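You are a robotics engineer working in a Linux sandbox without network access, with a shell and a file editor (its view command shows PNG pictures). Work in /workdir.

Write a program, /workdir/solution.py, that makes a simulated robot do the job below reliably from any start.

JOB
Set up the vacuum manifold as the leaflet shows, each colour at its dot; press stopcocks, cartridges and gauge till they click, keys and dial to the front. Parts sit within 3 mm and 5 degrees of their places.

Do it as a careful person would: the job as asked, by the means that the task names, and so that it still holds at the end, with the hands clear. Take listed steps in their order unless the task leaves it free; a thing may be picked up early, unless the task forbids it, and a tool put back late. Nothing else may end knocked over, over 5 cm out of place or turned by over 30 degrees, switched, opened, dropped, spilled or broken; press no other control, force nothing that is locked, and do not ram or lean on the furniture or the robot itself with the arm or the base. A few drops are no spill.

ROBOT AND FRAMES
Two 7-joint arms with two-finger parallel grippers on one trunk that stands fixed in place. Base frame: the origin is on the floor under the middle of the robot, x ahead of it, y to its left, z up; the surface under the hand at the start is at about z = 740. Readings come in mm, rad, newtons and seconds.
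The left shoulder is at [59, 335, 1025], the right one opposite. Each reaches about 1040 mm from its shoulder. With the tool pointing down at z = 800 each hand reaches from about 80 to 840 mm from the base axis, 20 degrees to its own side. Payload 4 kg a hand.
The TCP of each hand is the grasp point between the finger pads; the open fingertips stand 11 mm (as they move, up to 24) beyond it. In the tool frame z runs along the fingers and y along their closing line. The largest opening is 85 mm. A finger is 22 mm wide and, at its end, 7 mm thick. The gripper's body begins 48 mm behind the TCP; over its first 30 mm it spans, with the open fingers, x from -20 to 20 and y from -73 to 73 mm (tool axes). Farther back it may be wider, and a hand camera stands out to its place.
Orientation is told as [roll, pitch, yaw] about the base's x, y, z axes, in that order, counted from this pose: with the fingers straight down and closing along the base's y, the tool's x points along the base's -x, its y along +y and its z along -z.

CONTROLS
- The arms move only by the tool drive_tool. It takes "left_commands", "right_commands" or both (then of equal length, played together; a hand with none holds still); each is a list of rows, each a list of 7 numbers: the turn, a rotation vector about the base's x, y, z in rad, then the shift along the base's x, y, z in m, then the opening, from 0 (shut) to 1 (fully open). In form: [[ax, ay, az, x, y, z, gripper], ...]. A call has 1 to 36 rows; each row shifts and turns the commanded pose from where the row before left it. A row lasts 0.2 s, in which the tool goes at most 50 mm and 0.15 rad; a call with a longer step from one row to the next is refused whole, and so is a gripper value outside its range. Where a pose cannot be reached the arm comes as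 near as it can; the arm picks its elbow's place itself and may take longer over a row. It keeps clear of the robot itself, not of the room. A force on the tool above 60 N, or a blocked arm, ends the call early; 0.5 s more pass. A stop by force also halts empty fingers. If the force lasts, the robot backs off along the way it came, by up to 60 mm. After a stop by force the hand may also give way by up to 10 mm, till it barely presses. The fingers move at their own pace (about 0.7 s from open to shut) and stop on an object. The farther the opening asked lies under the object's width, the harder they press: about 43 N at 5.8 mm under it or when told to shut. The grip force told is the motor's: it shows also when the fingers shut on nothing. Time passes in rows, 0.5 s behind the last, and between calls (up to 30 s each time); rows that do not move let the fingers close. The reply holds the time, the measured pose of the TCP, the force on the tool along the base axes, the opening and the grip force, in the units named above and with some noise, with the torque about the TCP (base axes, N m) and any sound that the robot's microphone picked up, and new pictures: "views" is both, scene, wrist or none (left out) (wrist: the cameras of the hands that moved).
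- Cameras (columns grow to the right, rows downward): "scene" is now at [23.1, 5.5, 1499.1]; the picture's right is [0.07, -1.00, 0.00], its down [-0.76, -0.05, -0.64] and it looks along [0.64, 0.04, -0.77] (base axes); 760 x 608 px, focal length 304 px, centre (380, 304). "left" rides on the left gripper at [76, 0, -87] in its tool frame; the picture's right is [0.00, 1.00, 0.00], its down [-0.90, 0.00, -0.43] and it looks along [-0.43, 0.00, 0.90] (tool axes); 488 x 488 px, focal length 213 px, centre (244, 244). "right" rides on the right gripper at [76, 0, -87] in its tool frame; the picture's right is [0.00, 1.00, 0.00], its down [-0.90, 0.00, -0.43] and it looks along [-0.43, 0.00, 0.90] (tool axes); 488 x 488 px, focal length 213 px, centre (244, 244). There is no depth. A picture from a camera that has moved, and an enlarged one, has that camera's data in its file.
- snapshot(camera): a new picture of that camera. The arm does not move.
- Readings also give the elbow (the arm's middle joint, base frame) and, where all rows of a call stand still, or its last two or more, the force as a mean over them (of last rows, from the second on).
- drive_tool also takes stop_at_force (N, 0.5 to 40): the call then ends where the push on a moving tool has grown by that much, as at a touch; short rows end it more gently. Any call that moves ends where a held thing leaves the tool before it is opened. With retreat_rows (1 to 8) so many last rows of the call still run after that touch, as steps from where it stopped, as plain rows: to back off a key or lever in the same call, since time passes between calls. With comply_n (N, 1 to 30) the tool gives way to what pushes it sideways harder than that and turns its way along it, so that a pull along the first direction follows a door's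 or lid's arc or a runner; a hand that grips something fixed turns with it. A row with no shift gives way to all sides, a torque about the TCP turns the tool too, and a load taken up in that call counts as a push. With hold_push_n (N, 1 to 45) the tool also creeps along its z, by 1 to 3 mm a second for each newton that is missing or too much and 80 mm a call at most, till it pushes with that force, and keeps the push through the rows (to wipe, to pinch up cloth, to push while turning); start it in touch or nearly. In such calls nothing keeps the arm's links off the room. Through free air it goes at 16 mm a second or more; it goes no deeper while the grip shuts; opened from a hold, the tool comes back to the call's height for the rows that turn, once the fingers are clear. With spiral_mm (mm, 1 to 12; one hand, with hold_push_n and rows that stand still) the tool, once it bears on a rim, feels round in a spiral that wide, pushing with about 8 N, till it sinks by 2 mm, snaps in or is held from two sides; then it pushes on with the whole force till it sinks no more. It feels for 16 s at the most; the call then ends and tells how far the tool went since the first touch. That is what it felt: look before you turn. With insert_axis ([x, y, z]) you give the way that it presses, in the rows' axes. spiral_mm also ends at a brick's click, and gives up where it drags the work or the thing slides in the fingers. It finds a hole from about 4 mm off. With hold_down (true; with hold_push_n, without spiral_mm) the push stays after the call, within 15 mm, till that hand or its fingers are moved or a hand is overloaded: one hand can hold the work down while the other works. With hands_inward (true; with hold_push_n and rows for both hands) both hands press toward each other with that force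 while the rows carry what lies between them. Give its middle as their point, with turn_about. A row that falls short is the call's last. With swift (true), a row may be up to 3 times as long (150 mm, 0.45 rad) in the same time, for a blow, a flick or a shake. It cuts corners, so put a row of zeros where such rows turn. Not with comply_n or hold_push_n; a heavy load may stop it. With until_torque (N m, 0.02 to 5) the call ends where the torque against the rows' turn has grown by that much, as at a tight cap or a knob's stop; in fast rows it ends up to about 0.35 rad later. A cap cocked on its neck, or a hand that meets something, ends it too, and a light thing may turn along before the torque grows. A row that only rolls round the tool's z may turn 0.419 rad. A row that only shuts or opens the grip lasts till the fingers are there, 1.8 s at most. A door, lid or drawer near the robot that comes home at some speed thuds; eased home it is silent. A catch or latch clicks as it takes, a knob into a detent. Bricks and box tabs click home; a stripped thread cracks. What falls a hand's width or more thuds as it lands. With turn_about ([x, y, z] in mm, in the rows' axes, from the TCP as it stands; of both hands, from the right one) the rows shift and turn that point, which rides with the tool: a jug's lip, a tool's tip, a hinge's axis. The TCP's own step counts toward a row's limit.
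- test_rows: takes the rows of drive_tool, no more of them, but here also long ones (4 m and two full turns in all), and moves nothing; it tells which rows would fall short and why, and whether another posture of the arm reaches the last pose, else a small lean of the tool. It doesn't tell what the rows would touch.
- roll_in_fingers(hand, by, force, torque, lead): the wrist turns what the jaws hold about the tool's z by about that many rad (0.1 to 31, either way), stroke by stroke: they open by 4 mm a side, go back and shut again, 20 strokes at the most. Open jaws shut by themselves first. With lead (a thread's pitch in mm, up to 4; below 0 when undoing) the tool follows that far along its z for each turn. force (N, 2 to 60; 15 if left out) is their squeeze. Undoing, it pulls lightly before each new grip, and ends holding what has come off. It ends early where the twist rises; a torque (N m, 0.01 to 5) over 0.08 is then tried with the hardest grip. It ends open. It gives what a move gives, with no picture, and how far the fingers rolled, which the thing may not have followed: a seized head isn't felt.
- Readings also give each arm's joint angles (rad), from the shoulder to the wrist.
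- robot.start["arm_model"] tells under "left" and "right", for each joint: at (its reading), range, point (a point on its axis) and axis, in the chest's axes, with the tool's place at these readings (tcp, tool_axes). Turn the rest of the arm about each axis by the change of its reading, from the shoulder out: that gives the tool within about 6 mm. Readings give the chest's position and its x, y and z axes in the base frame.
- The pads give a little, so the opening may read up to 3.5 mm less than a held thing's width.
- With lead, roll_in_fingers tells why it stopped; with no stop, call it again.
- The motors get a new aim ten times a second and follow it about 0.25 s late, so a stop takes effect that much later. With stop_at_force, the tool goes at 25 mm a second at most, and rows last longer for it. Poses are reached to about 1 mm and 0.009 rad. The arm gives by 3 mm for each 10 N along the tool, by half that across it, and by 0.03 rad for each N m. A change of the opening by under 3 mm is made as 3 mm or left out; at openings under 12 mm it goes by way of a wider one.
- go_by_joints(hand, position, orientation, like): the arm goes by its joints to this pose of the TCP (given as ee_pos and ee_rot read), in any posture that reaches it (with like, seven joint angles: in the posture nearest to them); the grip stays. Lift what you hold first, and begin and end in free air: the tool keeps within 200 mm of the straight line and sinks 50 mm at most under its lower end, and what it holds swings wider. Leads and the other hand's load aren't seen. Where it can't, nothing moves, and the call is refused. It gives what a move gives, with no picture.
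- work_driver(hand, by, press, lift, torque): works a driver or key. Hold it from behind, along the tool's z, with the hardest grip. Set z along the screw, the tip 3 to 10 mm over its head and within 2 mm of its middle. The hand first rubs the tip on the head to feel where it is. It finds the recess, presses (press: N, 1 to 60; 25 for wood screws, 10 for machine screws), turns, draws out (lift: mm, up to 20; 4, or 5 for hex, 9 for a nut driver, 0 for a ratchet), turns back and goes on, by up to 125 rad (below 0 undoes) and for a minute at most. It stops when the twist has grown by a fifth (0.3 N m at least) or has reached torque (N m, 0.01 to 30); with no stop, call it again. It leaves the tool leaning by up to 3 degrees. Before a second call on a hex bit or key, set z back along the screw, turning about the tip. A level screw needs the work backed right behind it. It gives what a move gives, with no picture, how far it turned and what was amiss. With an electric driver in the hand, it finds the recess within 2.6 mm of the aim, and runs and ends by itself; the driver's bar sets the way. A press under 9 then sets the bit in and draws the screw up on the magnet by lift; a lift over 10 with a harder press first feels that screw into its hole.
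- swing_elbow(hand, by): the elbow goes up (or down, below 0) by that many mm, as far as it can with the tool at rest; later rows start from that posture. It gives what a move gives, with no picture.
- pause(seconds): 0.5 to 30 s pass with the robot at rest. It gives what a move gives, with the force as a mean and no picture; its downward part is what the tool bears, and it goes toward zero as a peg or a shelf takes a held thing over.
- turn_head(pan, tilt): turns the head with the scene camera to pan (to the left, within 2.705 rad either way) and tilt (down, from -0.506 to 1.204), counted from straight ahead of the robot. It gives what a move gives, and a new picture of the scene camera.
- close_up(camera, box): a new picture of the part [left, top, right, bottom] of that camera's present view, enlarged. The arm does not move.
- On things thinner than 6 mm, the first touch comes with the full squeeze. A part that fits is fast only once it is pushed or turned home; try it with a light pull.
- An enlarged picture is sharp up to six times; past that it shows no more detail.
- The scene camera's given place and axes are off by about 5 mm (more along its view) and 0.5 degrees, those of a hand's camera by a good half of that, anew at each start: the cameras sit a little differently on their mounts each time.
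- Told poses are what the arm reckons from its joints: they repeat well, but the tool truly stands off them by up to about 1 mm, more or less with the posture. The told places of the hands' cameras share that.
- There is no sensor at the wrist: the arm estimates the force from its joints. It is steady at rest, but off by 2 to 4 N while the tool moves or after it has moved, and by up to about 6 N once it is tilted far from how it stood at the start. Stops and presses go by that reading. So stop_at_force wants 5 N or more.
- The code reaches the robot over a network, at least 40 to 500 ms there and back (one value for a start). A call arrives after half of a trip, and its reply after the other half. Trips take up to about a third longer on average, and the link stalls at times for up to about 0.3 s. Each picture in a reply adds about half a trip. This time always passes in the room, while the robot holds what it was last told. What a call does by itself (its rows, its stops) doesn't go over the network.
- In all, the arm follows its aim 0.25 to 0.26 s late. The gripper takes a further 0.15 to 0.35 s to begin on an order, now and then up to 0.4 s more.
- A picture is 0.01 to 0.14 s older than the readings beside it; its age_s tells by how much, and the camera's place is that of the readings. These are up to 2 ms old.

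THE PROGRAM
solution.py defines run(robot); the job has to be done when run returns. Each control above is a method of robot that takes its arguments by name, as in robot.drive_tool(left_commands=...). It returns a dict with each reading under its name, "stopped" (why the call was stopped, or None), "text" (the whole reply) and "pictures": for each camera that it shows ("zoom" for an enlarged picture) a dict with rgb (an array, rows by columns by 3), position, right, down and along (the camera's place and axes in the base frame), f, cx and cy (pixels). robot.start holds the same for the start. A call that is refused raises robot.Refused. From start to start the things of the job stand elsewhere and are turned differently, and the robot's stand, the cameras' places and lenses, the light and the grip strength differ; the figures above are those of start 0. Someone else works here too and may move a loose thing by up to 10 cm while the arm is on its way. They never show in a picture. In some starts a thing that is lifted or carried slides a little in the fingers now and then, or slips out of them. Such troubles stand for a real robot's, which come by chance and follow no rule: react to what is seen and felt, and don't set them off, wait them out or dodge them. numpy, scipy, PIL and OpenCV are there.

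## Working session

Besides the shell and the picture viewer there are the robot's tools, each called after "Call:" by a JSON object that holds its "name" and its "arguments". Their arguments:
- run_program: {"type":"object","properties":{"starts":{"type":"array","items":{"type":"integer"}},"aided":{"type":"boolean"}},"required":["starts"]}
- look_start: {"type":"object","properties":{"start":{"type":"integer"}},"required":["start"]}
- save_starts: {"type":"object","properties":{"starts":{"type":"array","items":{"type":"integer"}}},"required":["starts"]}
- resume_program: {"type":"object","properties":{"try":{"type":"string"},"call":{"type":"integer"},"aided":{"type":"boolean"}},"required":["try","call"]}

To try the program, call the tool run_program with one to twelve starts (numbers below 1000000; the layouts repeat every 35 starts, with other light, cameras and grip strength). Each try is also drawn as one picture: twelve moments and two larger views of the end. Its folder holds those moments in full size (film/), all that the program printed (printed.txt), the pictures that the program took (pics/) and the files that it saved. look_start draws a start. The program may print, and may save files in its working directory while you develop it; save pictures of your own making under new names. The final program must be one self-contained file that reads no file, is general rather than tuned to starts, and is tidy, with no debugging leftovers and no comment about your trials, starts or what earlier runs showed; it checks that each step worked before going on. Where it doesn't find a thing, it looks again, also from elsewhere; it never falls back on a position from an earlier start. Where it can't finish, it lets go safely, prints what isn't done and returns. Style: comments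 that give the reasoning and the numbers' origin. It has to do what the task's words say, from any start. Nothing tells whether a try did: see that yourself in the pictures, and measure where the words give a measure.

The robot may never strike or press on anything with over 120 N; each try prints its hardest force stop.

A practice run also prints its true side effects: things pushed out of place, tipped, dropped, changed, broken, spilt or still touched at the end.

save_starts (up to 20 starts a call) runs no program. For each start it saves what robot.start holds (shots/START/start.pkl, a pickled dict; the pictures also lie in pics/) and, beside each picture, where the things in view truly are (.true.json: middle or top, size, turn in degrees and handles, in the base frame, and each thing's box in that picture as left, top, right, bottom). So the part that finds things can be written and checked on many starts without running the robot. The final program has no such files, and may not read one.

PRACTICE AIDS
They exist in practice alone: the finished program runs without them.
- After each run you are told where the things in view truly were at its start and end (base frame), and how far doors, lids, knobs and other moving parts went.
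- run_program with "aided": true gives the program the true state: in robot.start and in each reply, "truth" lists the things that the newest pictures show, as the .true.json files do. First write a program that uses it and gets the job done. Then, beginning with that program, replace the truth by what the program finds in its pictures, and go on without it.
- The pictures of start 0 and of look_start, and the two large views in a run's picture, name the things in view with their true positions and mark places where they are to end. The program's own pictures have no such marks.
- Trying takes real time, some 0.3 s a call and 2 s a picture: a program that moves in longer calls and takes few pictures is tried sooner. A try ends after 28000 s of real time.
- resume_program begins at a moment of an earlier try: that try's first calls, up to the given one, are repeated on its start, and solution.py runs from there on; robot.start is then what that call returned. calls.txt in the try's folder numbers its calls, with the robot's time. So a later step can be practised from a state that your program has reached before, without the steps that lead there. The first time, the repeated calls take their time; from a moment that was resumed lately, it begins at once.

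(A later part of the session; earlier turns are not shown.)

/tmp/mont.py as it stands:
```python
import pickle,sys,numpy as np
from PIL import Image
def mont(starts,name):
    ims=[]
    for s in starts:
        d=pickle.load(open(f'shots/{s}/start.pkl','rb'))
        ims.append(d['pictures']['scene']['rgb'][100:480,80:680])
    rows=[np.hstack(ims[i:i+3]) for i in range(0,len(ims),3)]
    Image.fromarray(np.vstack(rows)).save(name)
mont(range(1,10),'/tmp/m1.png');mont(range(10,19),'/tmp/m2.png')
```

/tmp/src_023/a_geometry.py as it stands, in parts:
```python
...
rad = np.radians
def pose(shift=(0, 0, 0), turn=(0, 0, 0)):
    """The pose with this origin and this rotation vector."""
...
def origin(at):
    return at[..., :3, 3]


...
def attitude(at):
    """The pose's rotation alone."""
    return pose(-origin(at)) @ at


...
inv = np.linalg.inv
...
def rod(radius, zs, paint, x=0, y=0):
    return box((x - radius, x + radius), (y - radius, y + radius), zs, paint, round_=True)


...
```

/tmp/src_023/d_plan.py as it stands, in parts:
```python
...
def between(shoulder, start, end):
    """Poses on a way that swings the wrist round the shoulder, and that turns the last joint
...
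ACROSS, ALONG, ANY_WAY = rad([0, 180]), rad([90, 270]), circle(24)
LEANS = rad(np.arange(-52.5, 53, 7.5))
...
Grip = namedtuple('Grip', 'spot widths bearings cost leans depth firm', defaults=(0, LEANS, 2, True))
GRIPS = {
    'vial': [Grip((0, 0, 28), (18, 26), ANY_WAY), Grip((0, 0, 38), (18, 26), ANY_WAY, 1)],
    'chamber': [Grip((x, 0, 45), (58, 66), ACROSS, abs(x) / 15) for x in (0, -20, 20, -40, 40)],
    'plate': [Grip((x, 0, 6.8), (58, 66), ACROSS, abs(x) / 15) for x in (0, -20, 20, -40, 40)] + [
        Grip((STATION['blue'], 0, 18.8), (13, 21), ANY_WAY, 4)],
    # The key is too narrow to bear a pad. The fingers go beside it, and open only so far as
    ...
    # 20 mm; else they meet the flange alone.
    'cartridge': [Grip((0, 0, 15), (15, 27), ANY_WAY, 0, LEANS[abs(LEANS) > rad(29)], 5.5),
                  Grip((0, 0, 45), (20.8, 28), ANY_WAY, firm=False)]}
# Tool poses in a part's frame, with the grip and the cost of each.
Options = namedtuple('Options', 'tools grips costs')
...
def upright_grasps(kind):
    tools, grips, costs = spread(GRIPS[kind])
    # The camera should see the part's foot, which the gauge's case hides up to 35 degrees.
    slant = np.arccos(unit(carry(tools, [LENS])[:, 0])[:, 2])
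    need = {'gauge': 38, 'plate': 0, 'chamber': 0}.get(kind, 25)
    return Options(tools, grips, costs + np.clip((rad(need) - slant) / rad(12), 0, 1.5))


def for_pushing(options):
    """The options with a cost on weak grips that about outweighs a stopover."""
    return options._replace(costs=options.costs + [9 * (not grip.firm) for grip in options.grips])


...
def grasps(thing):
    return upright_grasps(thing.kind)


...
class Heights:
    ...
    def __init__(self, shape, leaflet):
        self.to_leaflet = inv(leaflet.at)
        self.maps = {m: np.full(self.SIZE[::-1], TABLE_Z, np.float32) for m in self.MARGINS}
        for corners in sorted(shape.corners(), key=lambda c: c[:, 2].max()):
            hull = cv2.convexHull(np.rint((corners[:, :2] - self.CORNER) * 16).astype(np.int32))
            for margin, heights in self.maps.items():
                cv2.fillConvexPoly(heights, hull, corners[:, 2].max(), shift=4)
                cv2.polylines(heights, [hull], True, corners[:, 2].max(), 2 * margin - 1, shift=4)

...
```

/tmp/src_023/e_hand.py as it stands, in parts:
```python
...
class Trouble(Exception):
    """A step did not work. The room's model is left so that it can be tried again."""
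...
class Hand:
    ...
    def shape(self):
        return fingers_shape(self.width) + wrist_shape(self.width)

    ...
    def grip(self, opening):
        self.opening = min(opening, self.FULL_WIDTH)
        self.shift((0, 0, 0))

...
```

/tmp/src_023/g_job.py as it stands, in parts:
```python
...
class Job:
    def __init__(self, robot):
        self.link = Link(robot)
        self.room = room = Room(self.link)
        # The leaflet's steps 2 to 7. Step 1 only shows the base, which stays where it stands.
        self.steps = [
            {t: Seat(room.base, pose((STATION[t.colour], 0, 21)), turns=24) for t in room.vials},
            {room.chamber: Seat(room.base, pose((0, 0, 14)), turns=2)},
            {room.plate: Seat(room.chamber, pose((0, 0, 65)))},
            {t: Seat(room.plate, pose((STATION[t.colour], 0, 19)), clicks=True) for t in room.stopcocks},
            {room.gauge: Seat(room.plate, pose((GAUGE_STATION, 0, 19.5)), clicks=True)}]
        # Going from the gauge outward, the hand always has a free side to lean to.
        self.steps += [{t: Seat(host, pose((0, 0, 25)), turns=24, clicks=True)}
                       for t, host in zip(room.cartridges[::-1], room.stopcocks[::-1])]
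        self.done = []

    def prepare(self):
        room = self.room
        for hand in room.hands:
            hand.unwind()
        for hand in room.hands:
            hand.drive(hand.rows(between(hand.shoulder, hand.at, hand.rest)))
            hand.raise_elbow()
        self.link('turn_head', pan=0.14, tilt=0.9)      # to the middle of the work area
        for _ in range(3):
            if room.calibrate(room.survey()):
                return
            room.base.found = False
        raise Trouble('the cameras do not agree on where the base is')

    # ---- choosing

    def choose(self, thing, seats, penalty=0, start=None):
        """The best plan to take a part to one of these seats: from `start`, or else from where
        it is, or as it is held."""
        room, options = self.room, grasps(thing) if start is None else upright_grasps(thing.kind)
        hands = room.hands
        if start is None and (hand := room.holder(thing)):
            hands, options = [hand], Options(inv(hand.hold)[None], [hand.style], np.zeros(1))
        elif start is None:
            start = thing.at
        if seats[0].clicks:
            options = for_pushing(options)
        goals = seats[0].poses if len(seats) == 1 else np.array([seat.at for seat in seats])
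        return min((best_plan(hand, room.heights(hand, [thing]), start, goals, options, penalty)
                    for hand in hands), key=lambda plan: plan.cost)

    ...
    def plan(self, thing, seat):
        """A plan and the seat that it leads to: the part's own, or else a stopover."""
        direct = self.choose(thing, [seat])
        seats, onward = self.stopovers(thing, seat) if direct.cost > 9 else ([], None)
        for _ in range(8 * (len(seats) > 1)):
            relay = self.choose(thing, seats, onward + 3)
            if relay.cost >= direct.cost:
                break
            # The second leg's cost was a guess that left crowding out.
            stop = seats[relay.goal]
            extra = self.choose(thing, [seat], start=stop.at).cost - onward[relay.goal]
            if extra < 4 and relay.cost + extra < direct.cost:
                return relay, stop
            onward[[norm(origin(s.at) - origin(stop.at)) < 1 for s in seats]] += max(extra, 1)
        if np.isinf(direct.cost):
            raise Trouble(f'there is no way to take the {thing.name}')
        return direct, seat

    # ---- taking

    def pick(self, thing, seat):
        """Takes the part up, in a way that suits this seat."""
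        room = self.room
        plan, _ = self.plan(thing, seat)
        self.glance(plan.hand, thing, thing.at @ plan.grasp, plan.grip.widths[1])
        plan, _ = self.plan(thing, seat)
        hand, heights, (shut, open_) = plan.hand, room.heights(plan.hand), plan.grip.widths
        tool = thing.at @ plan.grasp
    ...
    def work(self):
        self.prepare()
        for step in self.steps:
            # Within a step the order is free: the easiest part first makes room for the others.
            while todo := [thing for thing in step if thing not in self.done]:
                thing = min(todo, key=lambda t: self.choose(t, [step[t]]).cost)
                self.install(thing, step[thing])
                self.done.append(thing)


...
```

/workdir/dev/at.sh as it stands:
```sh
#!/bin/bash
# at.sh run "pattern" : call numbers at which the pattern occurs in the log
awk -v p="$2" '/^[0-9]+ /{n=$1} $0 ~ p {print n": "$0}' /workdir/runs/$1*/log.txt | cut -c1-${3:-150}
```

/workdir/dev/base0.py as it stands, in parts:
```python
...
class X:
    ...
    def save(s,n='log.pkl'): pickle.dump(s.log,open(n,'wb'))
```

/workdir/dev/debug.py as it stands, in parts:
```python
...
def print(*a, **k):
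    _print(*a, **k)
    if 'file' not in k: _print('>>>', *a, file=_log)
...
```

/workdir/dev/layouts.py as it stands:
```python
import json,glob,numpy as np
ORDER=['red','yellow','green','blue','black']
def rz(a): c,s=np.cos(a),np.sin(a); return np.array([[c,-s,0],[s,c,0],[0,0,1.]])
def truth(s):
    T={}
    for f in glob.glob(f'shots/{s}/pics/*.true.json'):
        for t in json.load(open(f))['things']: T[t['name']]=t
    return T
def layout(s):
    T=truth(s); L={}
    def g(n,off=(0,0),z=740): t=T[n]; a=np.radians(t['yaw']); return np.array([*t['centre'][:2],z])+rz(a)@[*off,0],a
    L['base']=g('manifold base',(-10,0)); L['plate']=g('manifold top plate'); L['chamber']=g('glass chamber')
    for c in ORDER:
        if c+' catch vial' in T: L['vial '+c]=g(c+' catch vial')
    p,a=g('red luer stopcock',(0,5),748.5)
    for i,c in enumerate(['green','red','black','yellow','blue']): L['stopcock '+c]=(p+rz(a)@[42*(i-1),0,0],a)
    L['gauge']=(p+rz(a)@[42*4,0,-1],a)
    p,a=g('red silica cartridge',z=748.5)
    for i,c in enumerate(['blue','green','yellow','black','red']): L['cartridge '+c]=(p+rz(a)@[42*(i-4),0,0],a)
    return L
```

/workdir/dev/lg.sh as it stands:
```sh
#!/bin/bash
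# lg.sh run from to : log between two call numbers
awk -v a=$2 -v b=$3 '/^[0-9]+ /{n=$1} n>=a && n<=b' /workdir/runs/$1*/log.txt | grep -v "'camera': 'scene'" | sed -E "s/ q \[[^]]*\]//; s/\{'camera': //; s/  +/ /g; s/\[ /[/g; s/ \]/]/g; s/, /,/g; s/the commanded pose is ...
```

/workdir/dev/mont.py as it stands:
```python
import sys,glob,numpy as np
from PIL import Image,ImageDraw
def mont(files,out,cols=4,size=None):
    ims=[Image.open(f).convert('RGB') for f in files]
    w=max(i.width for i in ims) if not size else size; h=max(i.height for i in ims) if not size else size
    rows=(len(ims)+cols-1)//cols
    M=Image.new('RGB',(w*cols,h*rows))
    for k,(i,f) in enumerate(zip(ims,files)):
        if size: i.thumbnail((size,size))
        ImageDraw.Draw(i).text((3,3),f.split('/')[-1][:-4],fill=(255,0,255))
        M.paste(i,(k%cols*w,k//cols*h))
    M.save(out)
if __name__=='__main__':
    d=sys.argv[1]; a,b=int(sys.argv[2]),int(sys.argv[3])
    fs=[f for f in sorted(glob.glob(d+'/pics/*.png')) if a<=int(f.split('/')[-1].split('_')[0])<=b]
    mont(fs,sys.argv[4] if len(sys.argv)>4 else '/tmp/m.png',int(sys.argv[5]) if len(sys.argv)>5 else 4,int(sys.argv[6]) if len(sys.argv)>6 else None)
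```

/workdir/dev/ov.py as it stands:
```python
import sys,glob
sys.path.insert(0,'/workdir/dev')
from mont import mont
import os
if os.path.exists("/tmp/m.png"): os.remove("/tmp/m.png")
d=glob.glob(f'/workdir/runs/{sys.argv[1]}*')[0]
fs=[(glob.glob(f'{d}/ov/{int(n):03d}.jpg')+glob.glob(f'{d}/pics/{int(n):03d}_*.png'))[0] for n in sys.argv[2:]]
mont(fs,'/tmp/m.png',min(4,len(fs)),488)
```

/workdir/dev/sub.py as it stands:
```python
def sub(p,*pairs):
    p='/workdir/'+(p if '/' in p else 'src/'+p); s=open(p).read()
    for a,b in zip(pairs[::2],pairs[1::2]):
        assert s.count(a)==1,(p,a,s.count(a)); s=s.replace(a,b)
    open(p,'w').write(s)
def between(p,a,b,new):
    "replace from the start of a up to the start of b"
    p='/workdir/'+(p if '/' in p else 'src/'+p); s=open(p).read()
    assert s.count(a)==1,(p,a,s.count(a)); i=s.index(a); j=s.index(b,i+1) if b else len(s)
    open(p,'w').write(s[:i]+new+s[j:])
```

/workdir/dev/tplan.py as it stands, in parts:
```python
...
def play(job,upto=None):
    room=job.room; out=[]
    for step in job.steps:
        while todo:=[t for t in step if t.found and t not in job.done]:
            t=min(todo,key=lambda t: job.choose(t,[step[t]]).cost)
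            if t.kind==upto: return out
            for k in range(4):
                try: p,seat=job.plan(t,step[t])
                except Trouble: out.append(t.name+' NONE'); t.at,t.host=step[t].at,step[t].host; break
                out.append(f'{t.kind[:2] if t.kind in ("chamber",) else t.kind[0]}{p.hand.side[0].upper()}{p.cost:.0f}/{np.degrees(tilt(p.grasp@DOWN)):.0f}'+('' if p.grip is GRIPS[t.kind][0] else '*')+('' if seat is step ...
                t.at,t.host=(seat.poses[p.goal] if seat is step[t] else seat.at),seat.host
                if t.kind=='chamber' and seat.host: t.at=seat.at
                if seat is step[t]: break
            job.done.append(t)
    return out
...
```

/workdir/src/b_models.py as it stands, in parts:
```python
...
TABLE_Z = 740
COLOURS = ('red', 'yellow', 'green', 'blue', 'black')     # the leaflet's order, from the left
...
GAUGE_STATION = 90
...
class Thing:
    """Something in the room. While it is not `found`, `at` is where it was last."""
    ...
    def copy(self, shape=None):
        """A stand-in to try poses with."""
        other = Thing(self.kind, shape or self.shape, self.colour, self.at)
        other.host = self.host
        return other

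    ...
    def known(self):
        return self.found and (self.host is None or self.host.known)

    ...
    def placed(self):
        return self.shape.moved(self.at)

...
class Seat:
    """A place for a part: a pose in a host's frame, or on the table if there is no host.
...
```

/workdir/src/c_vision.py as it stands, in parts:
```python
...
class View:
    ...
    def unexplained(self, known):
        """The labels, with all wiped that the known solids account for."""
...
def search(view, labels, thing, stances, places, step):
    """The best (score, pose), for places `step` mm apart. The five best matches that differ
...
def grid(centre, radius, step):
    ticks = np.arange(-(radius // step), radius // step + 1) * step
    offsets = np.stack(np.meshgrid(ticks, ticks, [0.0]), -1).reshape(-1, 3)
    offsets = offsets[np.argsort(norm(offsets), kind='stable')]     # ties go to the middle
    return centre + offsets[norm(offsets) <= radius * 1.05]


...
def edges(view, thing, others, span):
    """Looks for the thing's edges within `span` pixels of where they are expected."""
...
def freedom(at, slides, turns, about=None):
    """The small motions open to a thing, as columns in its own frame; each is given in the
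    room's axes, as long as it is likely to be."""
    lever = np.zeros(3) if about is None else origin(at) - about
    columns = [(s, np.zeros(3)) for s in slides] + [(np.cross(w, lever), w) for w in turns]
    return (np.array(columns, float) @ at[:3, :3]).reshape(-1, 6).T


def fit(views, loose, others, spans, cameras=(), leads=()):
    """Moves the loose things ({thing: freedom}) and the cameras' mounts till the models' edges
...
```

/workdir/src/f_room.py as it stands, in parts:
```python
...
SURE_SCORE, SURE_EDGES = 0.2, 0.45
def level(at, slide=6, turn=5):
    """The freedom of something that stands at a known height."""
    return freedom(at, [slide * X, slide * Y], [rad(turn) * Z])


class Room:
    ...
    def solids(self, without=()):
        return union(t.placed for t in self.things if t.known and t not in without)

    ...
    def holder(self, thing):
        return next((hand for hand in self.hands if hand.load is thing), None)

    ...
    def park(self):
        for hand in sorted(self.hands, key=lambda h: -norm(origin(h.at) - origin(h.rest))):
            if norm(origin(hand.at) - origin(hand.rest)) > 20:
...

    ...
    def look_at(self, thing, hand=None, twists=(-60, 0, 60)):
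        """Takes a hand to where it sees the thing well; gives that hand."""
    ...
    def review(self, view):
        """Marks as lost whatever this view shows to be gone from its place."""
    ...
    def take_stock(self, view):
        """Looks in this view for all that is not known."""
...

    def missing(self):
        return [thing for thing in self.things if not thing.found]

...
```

```bash
cd /workdir; python3 - <<'EOF'
exec(open('/workdir/dev/sub.py').read())
# calibration first, stock afterwards
between('f_room.py','    def missing(self):',None,'''    def missing(self, wanted=None):
        return [thing for thing in wanted or self.things if not thing.found]

    def survey(self, wanted=None):
        """Looks for all that is not known: with the head, then from the hands till the wanted
        things are found. Gives the head's view."""
        overview = self.overview()
        self.review(overview)
        self.take_stock(overview)
        for x, y in ((480, 420), (740, 420), (740, 150), (480, 150), (480, -180), (740, -180)):
            if not self.missing(wanted):
                break
            hand = self.look_at(Thing('table', rod(130, (0, 1), 'any'), at=pose((x, y, TABLE_Z))))
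            self.take_stock(self.view(hand))
        if self.missing(wanted):
            raise Trouble('not found: ' + ', '.join(thing.name for thing in self.missing(wanted)))
        return overview

    def calibrate(self):
        """Works out how the three cameras sit. Seen with a hand turned three ways, the base
        seems to wander by that camera's offset; the fit stops that. Tells whether it worked."""
        views = [self.survey([self.base, self.leaflet])]
        for hand, twist in itertools.product(self.hands, (-75, 0, 75)):
            self.look_at(self.base, hand, [twist])
            views.append(self.view(hand, self.base.placed.corners().reshape(-1, 3)))
        self.park()
        base, rest, leads = self.base.copy(), self.solids([self.base]), []
        for view in views:
            _, base.at = search(view, view.unexplained(rest), base, [attitude(self.base.at)],
                                grid(origin(self.base.at), 30, 2), 2)
            adrift = freedom(base.at, 4 * np.eye(3), rad(0.7) * np.eye(3))
            if fit([view], {base: adrift}, rest, (14, 10, 6, 4))[base] > SURE_EDGES:
                leads.append(edges(view, base, rest, 3))
        base.at, cameras = self.base.at, [self.camera] + [hand.camera for hand in self.hands]
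        # What the head saw before it was calibrated is up to 20 mm off.
        for thing in self.things:
            thing.found, thing.host, thing.home = False, None, None
        # The base's edges lie close side by side, so each view keeps to those that it has matched
        # by itself till the cameras nearly agree.
        return len(leads) >= len(views) - 1 and fit(
            views, {base: level(base.at)}, rest, (60, 6, 4, 3), cameras, leads)[base] > SURE_EDGES
''')
sub('g_job.py','''        for _ in range(3):
            if room.calibrate(room.survey()):
                return
            room.base.found = False
        raise Trouble('the cameras do not agree on where the base is')
''','''        if not any(room.calibrate() for _ in range(3)):
            raise Trouble('the cameras do not agree on where the base is')
        room.survey()
''')
# sloping tops
sub('d_plan.py','''        for corners in sorted(shape.corners(), key=lambda c: c[:, 2].max()):
''','''        # A solid whose top slopes is drawn in terraces: each reaches out to the next corners down.
        terraces = []
        for corners in shape.corners():
            tops = np.unique(corners[:, 2].round())[::-1]
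            for top, below in zip(tops, tops[1:] if len(tops) > 1 else tops):
                terraces.append((min(top + 0.5, corners[:, 2].max()), corners[corners[:, 2] > below - 0.6]))
        for top, corners in sorted(terraces, key=lambda terrace: terrace[0]):
''','''cv2.fillConvexPoly(heights, hull, corners[:, 2].max(), shift=4)''','''cv2.fillConvexPoly(heights, hull, top, shift=4)''',
'''True, corners[:, 2].max(), 2 * margin''','''True, top, 2 * margin''',
'''    'cartridge': [Grip((0, 0, 15), (15, 27), ANY_WAY, 0, LEANS[abs(LEANS) > rad(29)], 5.5),
''','''    'cartridge': [Grip((0, 0, 15), (15, 27), ANY_WAY, 0, LEANS[abs(LEANS) > rad(29)], 5.5),
                  Grip((0, 0, 22), (15, 27), ANY_WAY, 0.5, LEANS[abs(LEANS) > rad(44)], 5.5),
''')
sub('g_job.py','''            {room.gauge: Seat(room.plate, pose((GAUGE_STATION, 0, 19.5)), clicks=True)}]
        # Going from the gauge outward, the hand always has a free side to lean to.
        self.steps += [{t: Seat(host, pose((0, 0, 25)), turns=24, clicks=True)}
                       for t, host in zip(room.cartridges[::-1], room.stopcocks[::-1])]
''','''            {room.gauge: Seat(room.plate, pose((GAUGE_STATION, 0, 19.5)), clicks=True)},
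            {t: Seat(host, pose((0, 0, 25)), turns=24, clicks=True)
             for t, host in zip(room.cartridges, room.stopcocks)}]
''','''    # ---- taking
''','''    def sequence(self, step):
        """The order in which the parts of a step get least in each other's way."""
        def effort(thing):
            cost = self.choose(thing, [step[thing]]).cost
            return cost if cost < 9 else min(cost, 7 + self.choose(thing, [step[thing]], anew=True).cost, 50)

        @lru_cache
        def best(todo):
            options = []
            for thing in todo:
                cost, before, thing.at = effort(thing), thing.at, step[thing].at
                later, order = best(tuple(t for t in todo if t is not thing))
                thing.at = before
                options.append((cost + later, [thing] + order))
            return min(options, key=lambda option: option[0], default=(0, []))

        return best(tuple(step))[1]

    # ---- taking
''','''    def choose(self, thing, seats, penalty=0, start=None):
        """The best plan to take a part to one of these seats: from `start`, or else from where
        it is, or as it is held."""
        room, options = self.room, grasps(thing) if start is None else upright_grasps(thing.kind)
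        hands = room.hands
        if start is None and (hand := room.holder(thing)):
            hands, options = [hand], Options(inv(hand.hold)[None], [hand.style], np.zeros(1))
        elif start is None:
            start = thing.at
''','''    def choose(self, thing, seats, penalty=0, anew=False, start=None):
        """The best plan to take a part to one of these seats: from where it is, or as it is held;
        or else `anew` from a stopover, which is at `start` if that is known."""
        room = self.room
        hands, options = room.hands, upright_grasps(thing.kind)
        if not anew and (hand := room.holder(thing)):
            hands, options = [hand], Options(inv(hand.hold)[None], [hand.style], np.zeros(1))
        elif not anew:
            start, options = thing.at, grasps(thing)
''','''self.choose(thing, [seat], start=stop.at)''','''self.choose(thing, [seat], anew=True, start=stop.at)''',
'''            # Within a step the order is free: the easiest part first makes room for the others.
            while todo := [thing for thing in step if thing not in self.done]:
                thing = min(todo, key=lambda t: self.choose(t, [step[t]]).cost)
''','''            for thing in self.sequence(step):
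''')
sub('dev/tplan.py','''        while todo:=[t for t in step if t.found and t not in job.done]:
            t=min(todo,key=lambda t: job.choose(t,[step[t]]).cost)
''','''        t1=time.time(); seq=job.sequence({t:s for t,s in step.items() if t.found})
        if len(seq)>1: out.append(f'[{time.time()-t1:.0f}s '+''.join('rygbk'[COLOURS.index(t.colour)] for t in seq)+']')
        for t in seq:
''',"""('' if p.grip is GRIPS[t.kind][0] else '*')""","""('' if p.grip is GRIPS[t.kind][0] else '*' if p.grip.firm else '!')""")
EOF
(python3 dev/tplan.py 0 2 3 4 > /tmp/p1.txt &  python3 dev/tplan.py 1 7 8 9 > /tmp/p2.txt; wait); cat /tmp/p1.txt /tmp/p2.txt
```

```text
0 [7s grykb] vR2/38 vR1/15 vL4/23 vL1/30 vL1/8 chL0/0 pL2/15 [6s rgykb] sL1/8 sL0/8 sR5/15 sR1/8 sR5/0!> sL3/8 gR0/8 [17s rygbk] cR1/30 cR6/53 cR2/30 cR1/30 cR10/0! 34s
2 [7s rygkb] vR2/30 vL0/8 vL1/8 vL2/38 vL1/30 chL0/8 pL1/15 [6s rgykb] sL1/23 sL0/8 sL5/30 sL1/30 sR5/0!> sR3/8 gR0/15 [13s rkygb] cR1/30 cR3/30 cR1/30 cR2/30 cR10/23! 30s
3 [7s rgykb] vL1/23 vR2/45 vL3/30 vL0/0 vL1/30 chL0/0 pL0/0 [6s rgykb] sL0/0 sL0/0 sL3/0 sL0/0 sR5/0!> sL3/0 gL1/23 [15s kbgyr] cL7/53* cL3/30 cL3/30 cL2/30 cL3/45 30s
4 [7s rgykb] vR6/37 vL1/30 vL2/30 vL1/23 vL0/0 chL0/0 pL2/0 [6s rgykb] sL0/0 sL0/0 sL4/8 sL0/8 sR5/0!> sL3/0 gR2/30 [14s kbgyr] cL6/45* cL3/30 cL3/30 cL2/30 cL3/38 29s
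1 [7s rykbg] vL0/15 vL2/30 vL0/0 vR0/0 vL0/0 chL0/0 pL2/8 [7s rgykb] sR0/8 sR0/0 sR3/8 sR0/8 sR7/38!> sL3/0 gR1/23 [16s rkybg] cR1/30 cR2/30 cR1/30 cR3/30 cR9/0! 35s
7 [8s yrkbg] vL2/30 vR2/30 vL1/8 vL0/8 vR2/30 chL0/0 pL5/23* [6s rgykb] sL1/15 sL1/8 sR6/23 sR3/8 sR5/0!> sR3/0 gR0/15 [13s kbgyr] cR6/53 cR1/30 cR1/30 cR1/30 cR2/30 29s
8 [7s yrgkb] vL0/8 vL2/23 vL0/0 vR1/23 vL1/15 chL0/8 pL1/0 [6s rgykb] sL0/0 sL0/0 sL3/0 sL0/8 sR6/0!> sL3/0 gR1/15 [16s kbgyr] cL7/45* cR2/30 cL2/30 cL1/30 cL2/30 32s
9 [7s rygkb] vL2/38 vR2/38 vL0/0 vL1/15 vL1/15 chL0/0 pL7/45* [6s rgykb] sL2/8 sL0/8 sR8/38 sR1/8 sR5/0!> sL3/8 gR1/15 [15s kbgyr] cR10/23! cL3/30 cL3/30 cL3/45 cL5/53 31s
```

```bash
cd /workdir; python3 - <<'EOF'
exec(open('/workdir/dev/sub.py').read())
sub('d_plan.py','''    """The options with a cost on weak grips that about outweighs a stopover."""
    return options._replace(costs=options.costs + [9 * (not''','''    """The options with a cost on weak grips that outweighs a stopover."""
    return options._replace(costs=options.costs + [15 * (not''')
EOF
(python3 dev/tplan.py 0 2 5 6 10 11 12 13 > /tmp/p1.txt &  python3 dev/tplan.py 1 9 14 15 16 17 18 19 > /tmp/p2.txt; wait); cat /tmp/p1.txt /tmp/p2.txt | sed -E 's/\[[0-9]+s [a-z]+\] v.*(ch[LR])/\1/'
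```

```text
0 chL0/0 pL2/15 [6s rgykb] sL1/8 sL0/8 sR5/15 sR1/8 sR5/0!> sL3/8 gR0/8 [16s rygbk] cR1/30 cR6/53 cR2/30 cR1/30 cR16/0! 33s
2 chL0/8 pL1/15 [6s rgykb] sL1/23 sL0/8 sL5/30 sL1/30 sR5/0!> sR3/8 gR0/15 [13s rkygb] cR1/30 cR3/30 cR1/30 cR2/30 cR16/23! 29s
5 chL0/0 pL0/0 [6s rgykb] sL3/0 sL0/8 sR5/0 sR0/0 sR5/0!> sR3/0 gR0/15 [13s rygbk] cR1/30 cR6/53 cR2/30 cR1/30 cR6/45* 27s
6 chL0/0 pL0/8 [7s rgykb] sL0/0 sL0/0 sR3/0> sL3/0 sL0/8 sR5/0!> sL3/0 gR1/23 [13s kbgyr] cR9/53* cL3/30 cL3/30 cL3/38 cL4/53 29s
10 chL0/15 pL1/15 [7s rgykb] sL0/0 sL0/0 sR3/8> sL3/0 sL0/0 sR7/38!> sL3/0 gR3/8 [15s kbgyr] cL7/53* cL4/53 cL3/30 cL2/30 cL2/30 32s
11 chL0/0 pL0/8 [6s rygbk] sL0/0 sL2/0 sL1/0 sR5/8!> sL2/0 sL1/0 gR2/30 [14s bgykr] cL1/30 cL1/30 cL1/30 cR6/45* cL2/38 29s
12 chL0/8 pL0/0 [7s rgykb] sL0/0 sL0/0 sL4/8 sL0/8 sR5/0!> sL3/0 gR0/15 [17s rkygb] cR1/30 cR2/30 cR1/30 cR2/30 cR16/0! 36s
13 chL0/8 pL0/8 [7s rgykb] sL0/0 sL0/0 sL4/8 sL0/8 sR5/0!> sR3/0 gR0/15 [14s kbgyr] cR8/45* cL1/30 cR1/30 cL2/30 cL3/38 30s
1 chL0/0 pL2/8 [6s rgykb] sR0/8 sR0/0 sR3/8 sR0/8 sR7/38!> sL3/0 gR1/23 [14s rkybg] cR1/30 cR2/30 cR1/30 cR3/30 cR15/0! 32s
9 chL0/0 pL7/45* [6s rgykb] sL2/8 sL0/8 sR8/38 sR1/8 sR5/0!> sL3/8 gR1/15 [13s kbgyr] cR16/23! cL3/30 cL3/30 cL3/45 cL5/53 27s
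14 chL0/0 pL0/0 [6s rgykb] sL0/0 sL0/0 sL3/0 sL0/0 sR5/0!> sL3/0 gR1/15 [15s kbgyr] cL8/45* cL1/30 cL2/30 cL2/30 cL4/30 30s
15 chL0/8 pL0/15 [6s rgykb] sR0/0 sR0/0 sR3/0 sR0/0 sR5/0!> sR3/0 gR1/15 [15s rkbyg] cR1/30 cR2/30 cR2/30 cR3/30 cR16/8! 32s
16 chL0/8 pL1/8 [6s rgykb] sL0/0 sL0/0 sL4/8 sL0/0 sR5/0!> sL3/0 gR0/15 [12s kbgyr] cR7/53* cR3/30 cR3/30 cR2/30 cR2/30 28s
17 chR0/15 pL4/0* [6s rgykb] sL1/8 sL0/0 sR4/23 sL1/8 sR5/0!> sR3/0 gR0/15 [13s kbgyr] cR7/45* cL1/30 cR1/30 cR1/30 cR2/30 28s
18 chL0/0 pL5/15* [6s rgykb] sL1/8 sL0/8 sL5/15 sL1/15 sR5/0!> sL3/8 gR1/30 [14s kbgyr] cL7/53 cL3/30 cL3/30 cL3/45 cL4/53 30s
19 chL0/8 pL0/8 [7s rgykb] sL1/15 sR1/15 sL4/23 sL1/23 sR5/0!> sL3/8 gL1/30 [14s kbgyr] cL7/53* cL1/30 cR1/30 cR1/30 cR1/30 30s
```

```bash
cd /workdir; dev/at.sh 023_start7 "== (enter|install)" | sed -n '15,40p' | tr '\n' ';'; echo; dev/lg.sh 023_start7 188 214 | grep -v "fit "; dev/lg.sh 023_start7 385 425 | grep -v "fit "
```

```text
175: == install green stopcock cpu32;191: == enter left cpu33;198: == install red stopcock cpu34;214: == enter left cpu35;225: == install black stopcock cpu35;242: == enter right cpu37;258: == install yellow stopcock cpu37;272: == enter right cpu38;288: == install blue stopcock cpu39;307: == enter right cpu40;325: == enter right cpu42;333: == install gauge cpu42;347: == enter right cpu43;359: == install black cartridge cpu44;378: == enter right cpu46;410: == install blue cartridge cpu47;423: == enter right cpu48;438: == install green cartridge cpu49;454: == enter right cpu51;470: == install yellow cartridge cpu52;487: == enter right cpu53;504: == install red cartridge cpu54;518: == enter right cpu55;
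188 close_up 'left','box': [163,183,325,345]}
189 t366 l drive 1 [-1.3 -1. -0.] at [517.7,81.6,898.2] F [0.5,0.2,-0.2] w 13.7 44.7
190 t367 l drive 3 [0. 0. -11.] at [517.4,81.2,887.1] F [0.1,-0.8,1.1] w 13.7 44.5
191 close_up 'left','box': [164,186,326,348]}
== enter left cpu33
192 t369 l drive 8 [0. 0. -15.6] at [517.5,82.0,880.8] F [-0.9,-1.1,-0.3] w 13.7 44.5 stopped in row 7 (left hand): the force on the tool changed by as much as was asked;
== wiggle cpu33
193 t374 l drive 18 [0. 0. -12.] at [518.4,81.4,875.8] F [-1.6,2.1,12.5] w 13.7 44.6 heard: snap
194 t374 l drive 1 [0. 0. 7.] at [518.0,81.5,875.8] F [1.7,-0.2,0.2] w 13.7 44.8
195 t376 l drive 1 [0. 0. 0.] at [517.1,81.6,875.7] F [0.0,-0.5,-0.6] w 18.2 0.1
196 t377 l drive 3 [0. 0. 35.] at [517.0,81.3,911.7] F [-0.4,-0.5,-0.1] w 18.2 0.1
== check left green stopcock cpu33
197 t382 l drive 21 [1.2 2.6 2.3] at [518.0,84.1,912.6] F [0.5,0.0,0.1] w 18.2 0.0
198 close_up 'left','box': [163,151,325,313]}
>>> green stopcock [0.1 -0.2 0.4] [-0.2 0.3 1.9] 1.9
== install red stopcock cpu34
== pick red stopcock cpu34
== plan red stopcock cpu34
 plan left cost 1.5 width (13.6,18.5) lean 15 direct
199 t386 l drive 11 [-2.7 -171.6 -88.1] at [515.2,-87.3,825.0] F [0.5,-1.1,-0.1] w 18.2 0.0
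200 snapshot 'left'}
== plan red stopcock cpu34
 plan left cost 1.5 width (13.6,18.5) lean 15 direct
201 t388 l drive 8 [52.1 -99.4 -6.1] at [568.0,-187.2,818.9] F [0.1,-0.6,0.6] w 18.2 0.1
202 close_up 'left','box': [160,191,322,353]}
203 t390 l drive 1 [-0.8 1.3 0.] at [567.7,-185.9,818.7] F [0.0,-1.4,1.3] w 18.2 0.1
204 t392 l drive 7 [0. 0. -31.7] at [566.5,-185.6,786.5] F [0.5,-0.7,1.7] w 18.2 0.0
205 t392 l drive 1 [0.7 -0.3 0.5] at [567.6,-185.9,788.2] F [0.0,0.1,0.9] w 18.2 0.1
206 t393 l drive 1 [-0.4 0. -1.2] at [567.5,-186.2,787.1] F [-0.6,-0.3,1.3] w 18.2 0.0
207 t395 l drive 1 [0. 0. 0.] at [567.6,-186.3,787.1] F [-0.4,-1.6,0.5] w 13.7 44.9
208 close_up 'left','box': [160,206,322,368]}
209 t396 l drive 3 [0. 0. 12.] at [567.2,-185.7,798.9] F [-0.3,-1.2,0.1] w 13.7 44.3
== plan red stopcock cpu34
 plan left cost 0.3 width (13.6,18.5) lean 15 direct
== approach left cpu34
210 t403 l drive 30 [9.3 234.2 99.8] at [576.6,47.9,899.1] F [0.8,-0.5,0.5] w 13.7 45.3
211 t405 l swing 1 [0 0 0] at [576.6,48.4,898.3] F [0.6,-0.1,-0.8] w 13.7 44.6
212 close_up 'left','box': [161,191,323,353]}
213 t406 l drive 3 [0. 0. -11.] at [576.7,48.3,886.9] F [1.5,-0.4,0.4] w 13.7 44.5
214 close_up 'left','box': [162,192,324,354]}
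 search plate 21 0.04 [498.2 89.1 819.]
== enter left cpu35
385 t710 r drive 1 [-0.6 -1.4 0.] at [457.5,111.7,935.0] F [-1.4,1.8,1.7] w 19.8 44.6
== press cpu46
386 t711 r drive 2 [-0.1 0.3 -3.] at [457.6,111.8,935.0] F [-2.3,0.8,5.1] w 19.8 45.1
387 t712 r drive 2 [-0.3 0.1 -3.] at [457.5,112.0,934.9] F [-2.1,-1.1,9.6] w 19.8 44.2
388 t713 r drive 2 [-0.2 -0.3 -3.] at [457.5,111.9,934.7] F [-3.1,-1.1,13.5] w 19.8 44.8
389 t714 r drive 2 [0.6 0.1 8.7] at [457.7,111.8,934.7] F [-2.0,1.1,2.4] w 19.8 44.8
390 t716 r drive 1 [0. 0. 0.] at [457.7,111.7,934.7] F [-0.8,-1.2,-0.9] w 28.5 0.0
391 t717 r drive 3 [0. 0. 29.3] at [458.7,110.2,963.2] F [-0.5,-1.0,0.0] w 28.5 0.1
== push_home black cartridge cpu46
392 t721 r drive 17 [-38.7 -440.2 36.8] at [419.5,-329.5,999.3] F [-1.0,-0.2,0.5] w 28.5 0.1
393 t725 l drive 17 [77.5 -446.6 -32.1] at [457.2,112.7,969.2] F [0.3,-0.5,-0.3] w 0.0 32.7
394 close_up 'left','box': [166,150,328,312]}
 search plate 21 0.19 [497. 89.8 819.]
395 t727 l drive 1 [0.2 -0.9 -9.9] at [457.6,112.9,958.8] F [1.3,-0.1,0.0] w 0.0 32.9
396 t727 l drive 1 [-0.2 -1.1 0.5] at [457.7,111.2,959.2] F [1.1,-0.4,0.0] w 0.0 32.6
397 t728 l drive 1 [-0.3 0.6 0.1] at [457.8,111.3,959.1] F [0.5,-0.8,0.1] w 0.0 32.5
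398 t730 l drive 8 [0. 0. -15.] at [457.1,110.8,955.0] F [0.9,-0.4,0.6] w 0.0 32.8 stopped in row 6 (left hand): the force on the tool changed by as much as was asked; th
== press cpu47
399 t731 l drive 2 [0.1 0.1 -3.] at [457.6,111.2,955.0] F [0.6,-0.7,5.1] w 0.0 33.3
400 t732 l drive 2 [-0.3 -0.2 -3.] at [457.5,110.3,954.9] F [0.2,-0.2,10.2] w 0.0 35.2
401 t733 l drive 2 [-0.3 0.4 -3.] at [458.0,111.3,954.8] F [-0.2,-0.2,15.4] w 0.0 34.5
402 t734 l drive 2 [-0.6 -0.2 -3.] at [458.1,110.8,954.5] F [-0.6,0.0,20.4] w 0.0 35.1
403 t735 l drive 2 [-0.8 0.1 -3.] at [457.6,110.5,953.3] F [-1.6,-0.6,22.7] w 0.0 35.2
404 t736 l drive 2 [-0.6 0.2 -3.] at [457.0,110.4,952.6] F [-1.7,-0.4,27.4] w 0.0 34.6
405 t738 l drive 2 [-0.3 0.3 -3.] at [456.1,109.6,948.6] F [-2.9,-1.8,26.9] w 0.0 34.7 heard: snap
406 t738 l drive 2 [1.8 -1.8 14.6] at [456.3,110.8,948.8] F [0.0,-2.0,1.1] w 0.0 34.6
407 t740 l drive 3 [0. 0. 20.] at [456.1,110.9,968.6] F [1.2,-1.3,-0.5] w 0.0 32.9
>>> black cartridge pushed True
== check right black cartridge cpu47
408 t744 l drive 18 [-76.1 449.1 31.4] at [380.2,560.2,999.5] F [1.1,-1.3,-0.9] w 0.0 32.7
409 t748 r drive 16 [-12.4 391.3 -45.1] at [407.3,62.0,953.8] F [-0.8,-1.3,0.9] w 28.5 0.1
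410 close_up 'right','box': [106,122,268,284]}
 search plate 21 0.30 [499.2 90.6 819.]
>>> black cartridge [-0.5 0.2 0.3] [0.5 0. 0.1] 0.5
== install blue cartridge cpu47
== pick blue cartridge cpu47
== plan blue cartridge cpu47
 plan right cost 1.4 width (15,27) lean 30 direct
411 t756 r drive 31 [258.8 -221.9 -74.3] at [666.6,-160.4,877.9] F [0.0,-0.6,0.2] w 28.5 0.0
412 snapshot 'right'}
== plan blue cartridge cpu48
 plan right cost 1.4 width (15,27) lean 30 direct
413 t758 r drive 5 [-7.1 12.3 -28.7] at [658.9,-147.7,849.1] F [0.3,-1.2,0.2] w 28.5 0.1
414 close_up 'right','box': [151,143,313,305]}
 search blue cartridge 29 0.68 [665.8 -159.5 748.5]
415 t759 r drive 1 [0.1 -1.2 0.1] at [658.8,-149.3,849.0] F [-0.2,-1.6,-1.2] w 28.5 0.0
416 t762 r drive 12 [0. 0. -58.8] at [659.3,-148.7,790.4] F [-0.4,-1.1,-0.3] w 28.5 0.0
417 t763 r drive 1 [0. 0. 0.] at [659.3,-148.7,790.4] F [-0.4,-1.0,-0.2] w 16.0 45.1
418 close_up 'right','box': [144,224,306,386]}
419 t765 r drive 3 [0. 0. 12.] at [659.3,-149.1,802.9] F [-0.1,-1.8,-0.5] w 16.0 44.2
== plan blue cartridge cpu48
 plan right cost 0.9 width (15,27) lean 30 direct
== approach right cpu48
420 t773 r drive 36 [-166.3 234.5 154.6] at [492.7,85.4,956.6] F [-0.5,-1.0,0.1] w 16.0 45.2
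421 close_up 'right','box': [117,161,335,379]}
422 t775 r drive 9 [0. 0. -41.6] at [492.9,86.0,915.0] F [-1.5,-1.0,0.7] w 16.0 44.5
423 close_up 'right','box': [136,200,316,380]}
== enter right cpu48
424 t777 r drive 1 [0.3 -1.1 0.1] at [493.2,84.4,914.9] F [-1.5,-1.1,0.8] w 16.0 45.1
425 t779 r drive 8 [0. 0. -14.8] at [493.3,84.9,910.1] F [-1.5,-0.1,2.4] w 16.0 44.3 stopped in row 6 (right hand): the force on the tool changed by as much as was asked;
== wiggle cpu48
```

```bash
cd /workdir; grep -h -c "" runs/02[23]*/printed.txt | tr '\n' ' '; grep -E "does not|not where|met some|shut to|stopped|no way|moved|slipped" runs/02[23]*/printed.txt | cut -c6-140; python3 - <<'EOF'
import re,glob,collections,numpy as np
R=collections.defaultdict(list)
for f in sorted(glob.glob('/workdir/runs/02[23]*/log.txt')):
    t=open(f).read()
    for m in re.finditer(r'== check \w+ (.*?) cpu.*?\n(.*?)>>> \1 \[(.*?)\] \[(.*?)\] ([\d.]+)',t,re.S):
        q=re.findall(rf'fit {m[1]} q([\d.]+)',m[2])
        if q: R[m[1].split()[-1]].append([float(q[-1]),*map(float,m[3].split()),float(m[5])])
for k,a in R.items():
    a=np.array(a); print(k,len(a),'q',np.sort(a[:,0])[:6],'z',np.percentile(a[:,3],[0,10,50,90,100]).round(1),'xy',np.sort(np.hypot(a[:,1],a[:,2]))[-3:].round(1),'turn',np.sort(a[:,4])[-5:])
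EOF
```

```text
18 22 17 1 1 26 17 19 19 29 022_start0/printed.txt:the yellow stopcock slipped out of the fingers
022_start1/printed.txt:the yellow cartridge does not go in
022_start2/printed.txt:the yellow stopcock slipped out of the fingers
022_start2/printed.txt:there is no way to take the yellow stopcock
022_start2/printed.txt:there is no way to take the yellow stopcock
022_start2/printed.txt:there is no way to take the yellow stopcock
022_start2/printed.txt:there is no way to take the yellow stopcock
022_start2/printed.txt:there is no way to take the yellow stopcock
023_start3/printed.txt:the chamber does not go in
023_start3/printed.txt:the chamber does not go in
023_start3/printed.txt:the chamber does not go in
023_start3/printed.txt:the black cartridge does not show in its place
023_start3/printed.txt:the blue cartridge does not go in
023_start3/printed.txt:the blue cartridge does not go in
023_start3/printed.txt:the blue cartridge does not go in
023_start3/printed.txt:the blue cartridge does not go in
023_start3/printed.txt:the blue cartridge does not go in
023_start3/printed.txt:the blue cartridge does not go in
023_start4/printed.txt:the fingers met something over the blue stopcock
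023_start4/printed.txt:the fingers met something over the blue stopcock
023_start4/printed.txt:the fingers met something over the blue stopcock
023_start4/printed.txt:the fingers met something over the blue stopcock
023_start4/printed.txt:the fingers met something over the blue stopcock
023_start8/printed.txt:the chamber is not where it was
023_start8/printed.txt:the chamber does not go in
023_start8/printed.txt:the chamber does not go in
023_start8/printed.txt:the chamber does not go in
023_start8/printed.txt:the chamber does not go in
023_start8/printed.txt:the fingers met something over the red stopcock
023_start8/printed.txt:the fingers met something over the red stopcock
023_start8/printed.txt:the fingers met something over the red stopcock
023_start8/printed.txt:the red stopcock slipped out of the fingers
023_start9/printed.txt:the blue cartridge does not show in its place
023_start9/printed.txt:the green cartridge does not show in its place
023_start9/printed.txt:the red cartridge does not go in
023_start9/printed.txt:moved: rack
023_start9/printed.txt:moved: base
023_start9/printed.txt:the red cartridge slipped out of the fingers
vial 40 q [0.59 0.8  0.86 0.86 0.87 0.88] z [-3.8  0.2  0.9  1.6  3.1] xy [1.2 1.6 2.6] turn [0.6 0.7 0.8 0.8 2.4]
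chamber 8 q [0.64 0.7  0.76 0.77 0.78 0.78] z [-0.9 -0.4  1.   2.8  3.4] xy [0.9 1.  1.3] turn [0.6 0.7 0.7 0.9 1.6]
plate 8 q [0.77 0.89 0.91 0.92 0.94 0.94] z [-1.4 -1.2  0.   0.8  1.1] xy [0.8 1.1 1.2] turn [1.  1.  1.  1.4 1.8]
stopcock 30 q [0.61 0.68 0.72 0.72 0.75 0.75] z [-1.2 -0.9 -0.4  0.2  0.4] xy [0.7 0.8 0.8] turn [1.9 1.9 2.1 2.2 2.6]
gauge 4 q [0.68 0.7  0.71 0.79] z [-1.1 -1.  -0.4  0.   0.1] xy [0.1 0.2 0.6] turn [0.6 0.9 1.  1.6]
cartridge 15 q [0.05 0.09 0.09 0.65 0.68 0.68] z [0.  0.  0.5 0.8 1. ] xy [0.5 0.5 1. ] turn [1.3 1.8 2.4 2.7 2.8]
```

```bash
cd /workdir; dev/lg.sh 022_start0 292 304 | grep -v "fit "; echo; n=$(dev/at.sh 023_start8 "slipped out" | cut -d: -f1); dev/lg.sh 023_start8 $((n-6)) $n | grep -v "fit "; echo; n=$(dev/at.sh 023_start9 "slipped out" | cut -d: -f1); dev/lg.sh 023_start9 $((n-3)) $n | grep -v "fit "
```

```text
292 t508 r drive 8 [102.4 47.2 -5.6] at [597.6,-183.9,818.7] F [-0.2,-0.4,2.2] w 31.4 0.1
293 t510 r swing 1 [0 0 0] at [597.3,-183.9,819.0] F [-0.3,0.5,2.5] w 31.4 0.0
294 close_up 'right','box': [161,183,323,345]}
 search yellow stopcock 29 0.49 [602.3 -179.8 748.5]
295 t511 r drive 1 [-0.5 0.5 -0.4] at [596.8,-184.0,818.2] F [-0.6,-0.7,1.8] w 31.4 0.1
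296 t512 r drive 1 [-0. 0.6 0.4] at [596.5,-182.8,819.4] F [0.4,0.0,1.7] w 31.4 0.0
297 t513 r drive 1 [0.3 -0.6 -0.8] at [596.5,-183.9,818.0] F [-0.6,0.4,1.1] w 31.4 0.0
298 t515 r drive 7 [0. 0. -31.3] at [596.9,-184.4,786.2] F [-1.6,0.2,2.3] w 31.4 0.1
299 t516 r drive 1 [-0.1 1. 0.5] at [596.9,-182.5,787.1] F [-0.6,-0.1,1.4] w 31.4 0.1
300 t516 r drive 1 [-0.1 -0.9 -0.4] at [597.1,-183.7,787.0] F [-1.0,-0.4,1.6] w 31.4 0.0
301 t518 r drive 1 [0. 0. 0.] at [596.8,-183.6,786.9] F [-1.3,0.0,2.6] w 23.7 42.9
302 close_up 'right','box': [161,197,323,359]}
303 t519 r drive 3 [0. 0. 12.] at [597.0,-183.4,799.2] F [-1.3,0.3,0.0] w 23.7 43.0
== plan yellow stopcock cpu43
 plan right cost 0.6 width 24 lean 15 direct
== approach right cpu43
304 t522 r drive 24 [14.4 285.3 106.1] at [618.7,-90.1,838.2] F [-1.9,-1.6,1.6] w 0.0 31.0 stopped in row 10 (right hand): the held thing left the tool; 
>>> the yellow stopcock slipped out of the fingers
== survey cpu43

266 t548 l drive 7 [0. 0. -31.9] at [416.1,-58.0,784.9] F [-0.4,0.9,-1.3] w 18.5 0.0
267 t549 l drive 1 [-0.4 0.7 0.1] at [414.7,-57.3,784.9] F [1.0,-0.7,-0.9] w 18.5 0.2
268 t550 l drive 1 [1. 0. 0.1] at [416.0,-56.8,784.6] F [0.0,0.0,-0.8] w 18.5 0.3
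269 t552 l drive 1 [0. 0. 0.] at [415.8,-57.5,785.0] F [0.4,-1.6,-1.7] w 13.7 39.6
270 close_up 'left','box': [161,208,323,370]}
271 t553 l drive 3 [0. 0. 12.] at [416.4,-57.2,796.9] F [0.0,0.6,-2.3] w 13.7 39.6
== plan red stopcock cpu43
 plan left cost 0.0 width (13.6,18.5) lean 0 direct
== approach left cpu43
272 t556 l drive 33 [130.8 237.8 99.6] at [446.1,-23.1,896.5] F [-0.4,-1.0,-2.6] w 0.0 28.7 stopped in row 10 (left hand): the held thing left the tool; 
>>> the red stopcock slipped out of the fingers
== survey cpu43

624 t1247 r drive 21 [220.2 429.7 -159.] at [643.1,99.6,846.4] F [-1.6,-5.8,8.3] w 28.9 0.0
625 snapshot 'right'}
 search base 7136 0.08 [643. 95. 740.]
626 t1254 r drive 21 [-223.1 -429.6 153.6] at [417.0,-329.2,993.2] F [0.6,-0.6,0.5] w 28.9 0.0
627 t1256 l drive 32 [99.6 -460. -119.3] at [440.0,486.5,973.9] F [-0.5,-0.6,-0.5] w 0.0 28.7 heard: thud stopped in row 8 (left hand): the held thing left the tool; 
>>> the red cartridge slipped out of the fingers
>>> gave up on the red cartridge
```

```bash
cd /workdir; dev/lg.sh 022_start2 305 310 | grep -v "fit "; dev/lg.sh 023_start8 262 271 | grep "fit "; python3 dev/ov.py 023_start8 270 ; cp /tmp/m.png /tmp/m1.png; python3 dev/ov.py 022_start0 302; cp /tmp/m.png /tmp/m2.png;  python3 dev/ov.py 022_start2 $(ls runs/022_start2/ov | grep jpg | cut -c1-3 | awk '$1<310' | tail -1); python3 -c "
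from PIL import Image
ims=[Image.open(f) for f in ('/tmp/m1.png','/tmp/m2.png','/tmp/m.png')]
M=Image.new('RGB',(sum(i.width for i in ims),ims[0].height)); x=0
for i in ims: M.paste(i,(x,0)); x+=i.width
M.save('/tmp/m.png')"; python3 dev/slides.py 023 | tail -30
```

```text
305 t550 r drive 1 [-0.3 0.1 1.] at [644.4,-182.9,819.6] F [-0.1,0.9,-0.8] w 31.6 0.0
306 t552 r drive 7 [0. 0. -32.9] at [643.8,-183.2,785.9] F [0.2,0.7,0.6] w 31.6 0.0
307 t553 r drive 1 [0. 0. 0.] at [643.9,-183.1,786.4] F [0.0,0.8,0.8] w 23.6 46.6
308 close_up 'right','box': [161,200,323,362]}
309 t555 r drive 3 [0. 0. 12.] at [644.1,-183.3,798.8] F [0.6,1.0,-0.6] w 23.6 46.6
== plan yellow stopcock cpu44
 plan right cost 1.3 width 24 lean 15 direct
== approach right cpu44
310 t557 r drive 36 [-48.9 262.6 117.2] at [642.4,-138.1,915.3] F [0.0,0.9,-1.3] w 0.0 38.5 heard: thud stopped in row 11 (right hand): the held thing left the tool; 
>>> the yellow stopcock slipped out of the fingers
== survey cpu44
 fit red stopcock q0.91 d [0.1 0. 0.] [0. 0. 1.2] at [415.7 -57.5 748.5] -75.7 | err [-0.1 3.3 -0.5] yaw 0 tilt 0/0
 fit red stopcock q0.82 d [-0. 0.2 0.] [0. 0. -0.1] at [415.7 -57.3 748.5] -75.8 | err [-0.1 3.5 -0.5] yaw 0 tilt 0/0
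 fit red stopcock q0.46 d [-1.5 2.1 0.] [-0. 0. 1.3] at [414.3 -55.4 748.5] -74.5 | err [-0.5 3.3 -0.5] yaw -1 tilt 0/1
 fit red stopcock q0.68 d [2.9 1.1 4.4] [0.1 -0.3 1.1] at [417.2 -54.3 752.9] -73.4 | err [2.3 4.2 3.8] yaw -0 tilt 0/1
 fit red stopcock q0.52 d [0.2 0.1 0.3] [0.1 -0.5 0.1] at [414.5 -55.3 748.8] -74.4 | err [-0.5 3.3 -0.3] yaw -1 tilt 1/1
023_start17 0 carries
023_start3 chamber 148:0.0/0.0/0 152:-4.5/0.4/0 156:-3.6/0.8/0 164:-3.8/-0.7/2 168:-4.3/-0.5/2 176:-4.4/0.1/1 178:-4.4/-0.1/1
023_start3 13 carries
023_start4 10 carries
023_start7 plate 162:0.0/0.0/0 167:-0.7/0.3/3 170:-0.2/1.4/0
023_start7 15 carries
023_start8 5 carries
023_start9 blue cartridge 425:0.0/0.0/0 428:-0.6/-0.9/0 431:1.3/0.8/9
023_start9 green cartridge 459:0.0/0.0/1 463:-0.4/1.2/1 467:1.8/1.5/10
023_start9 16 carries
```

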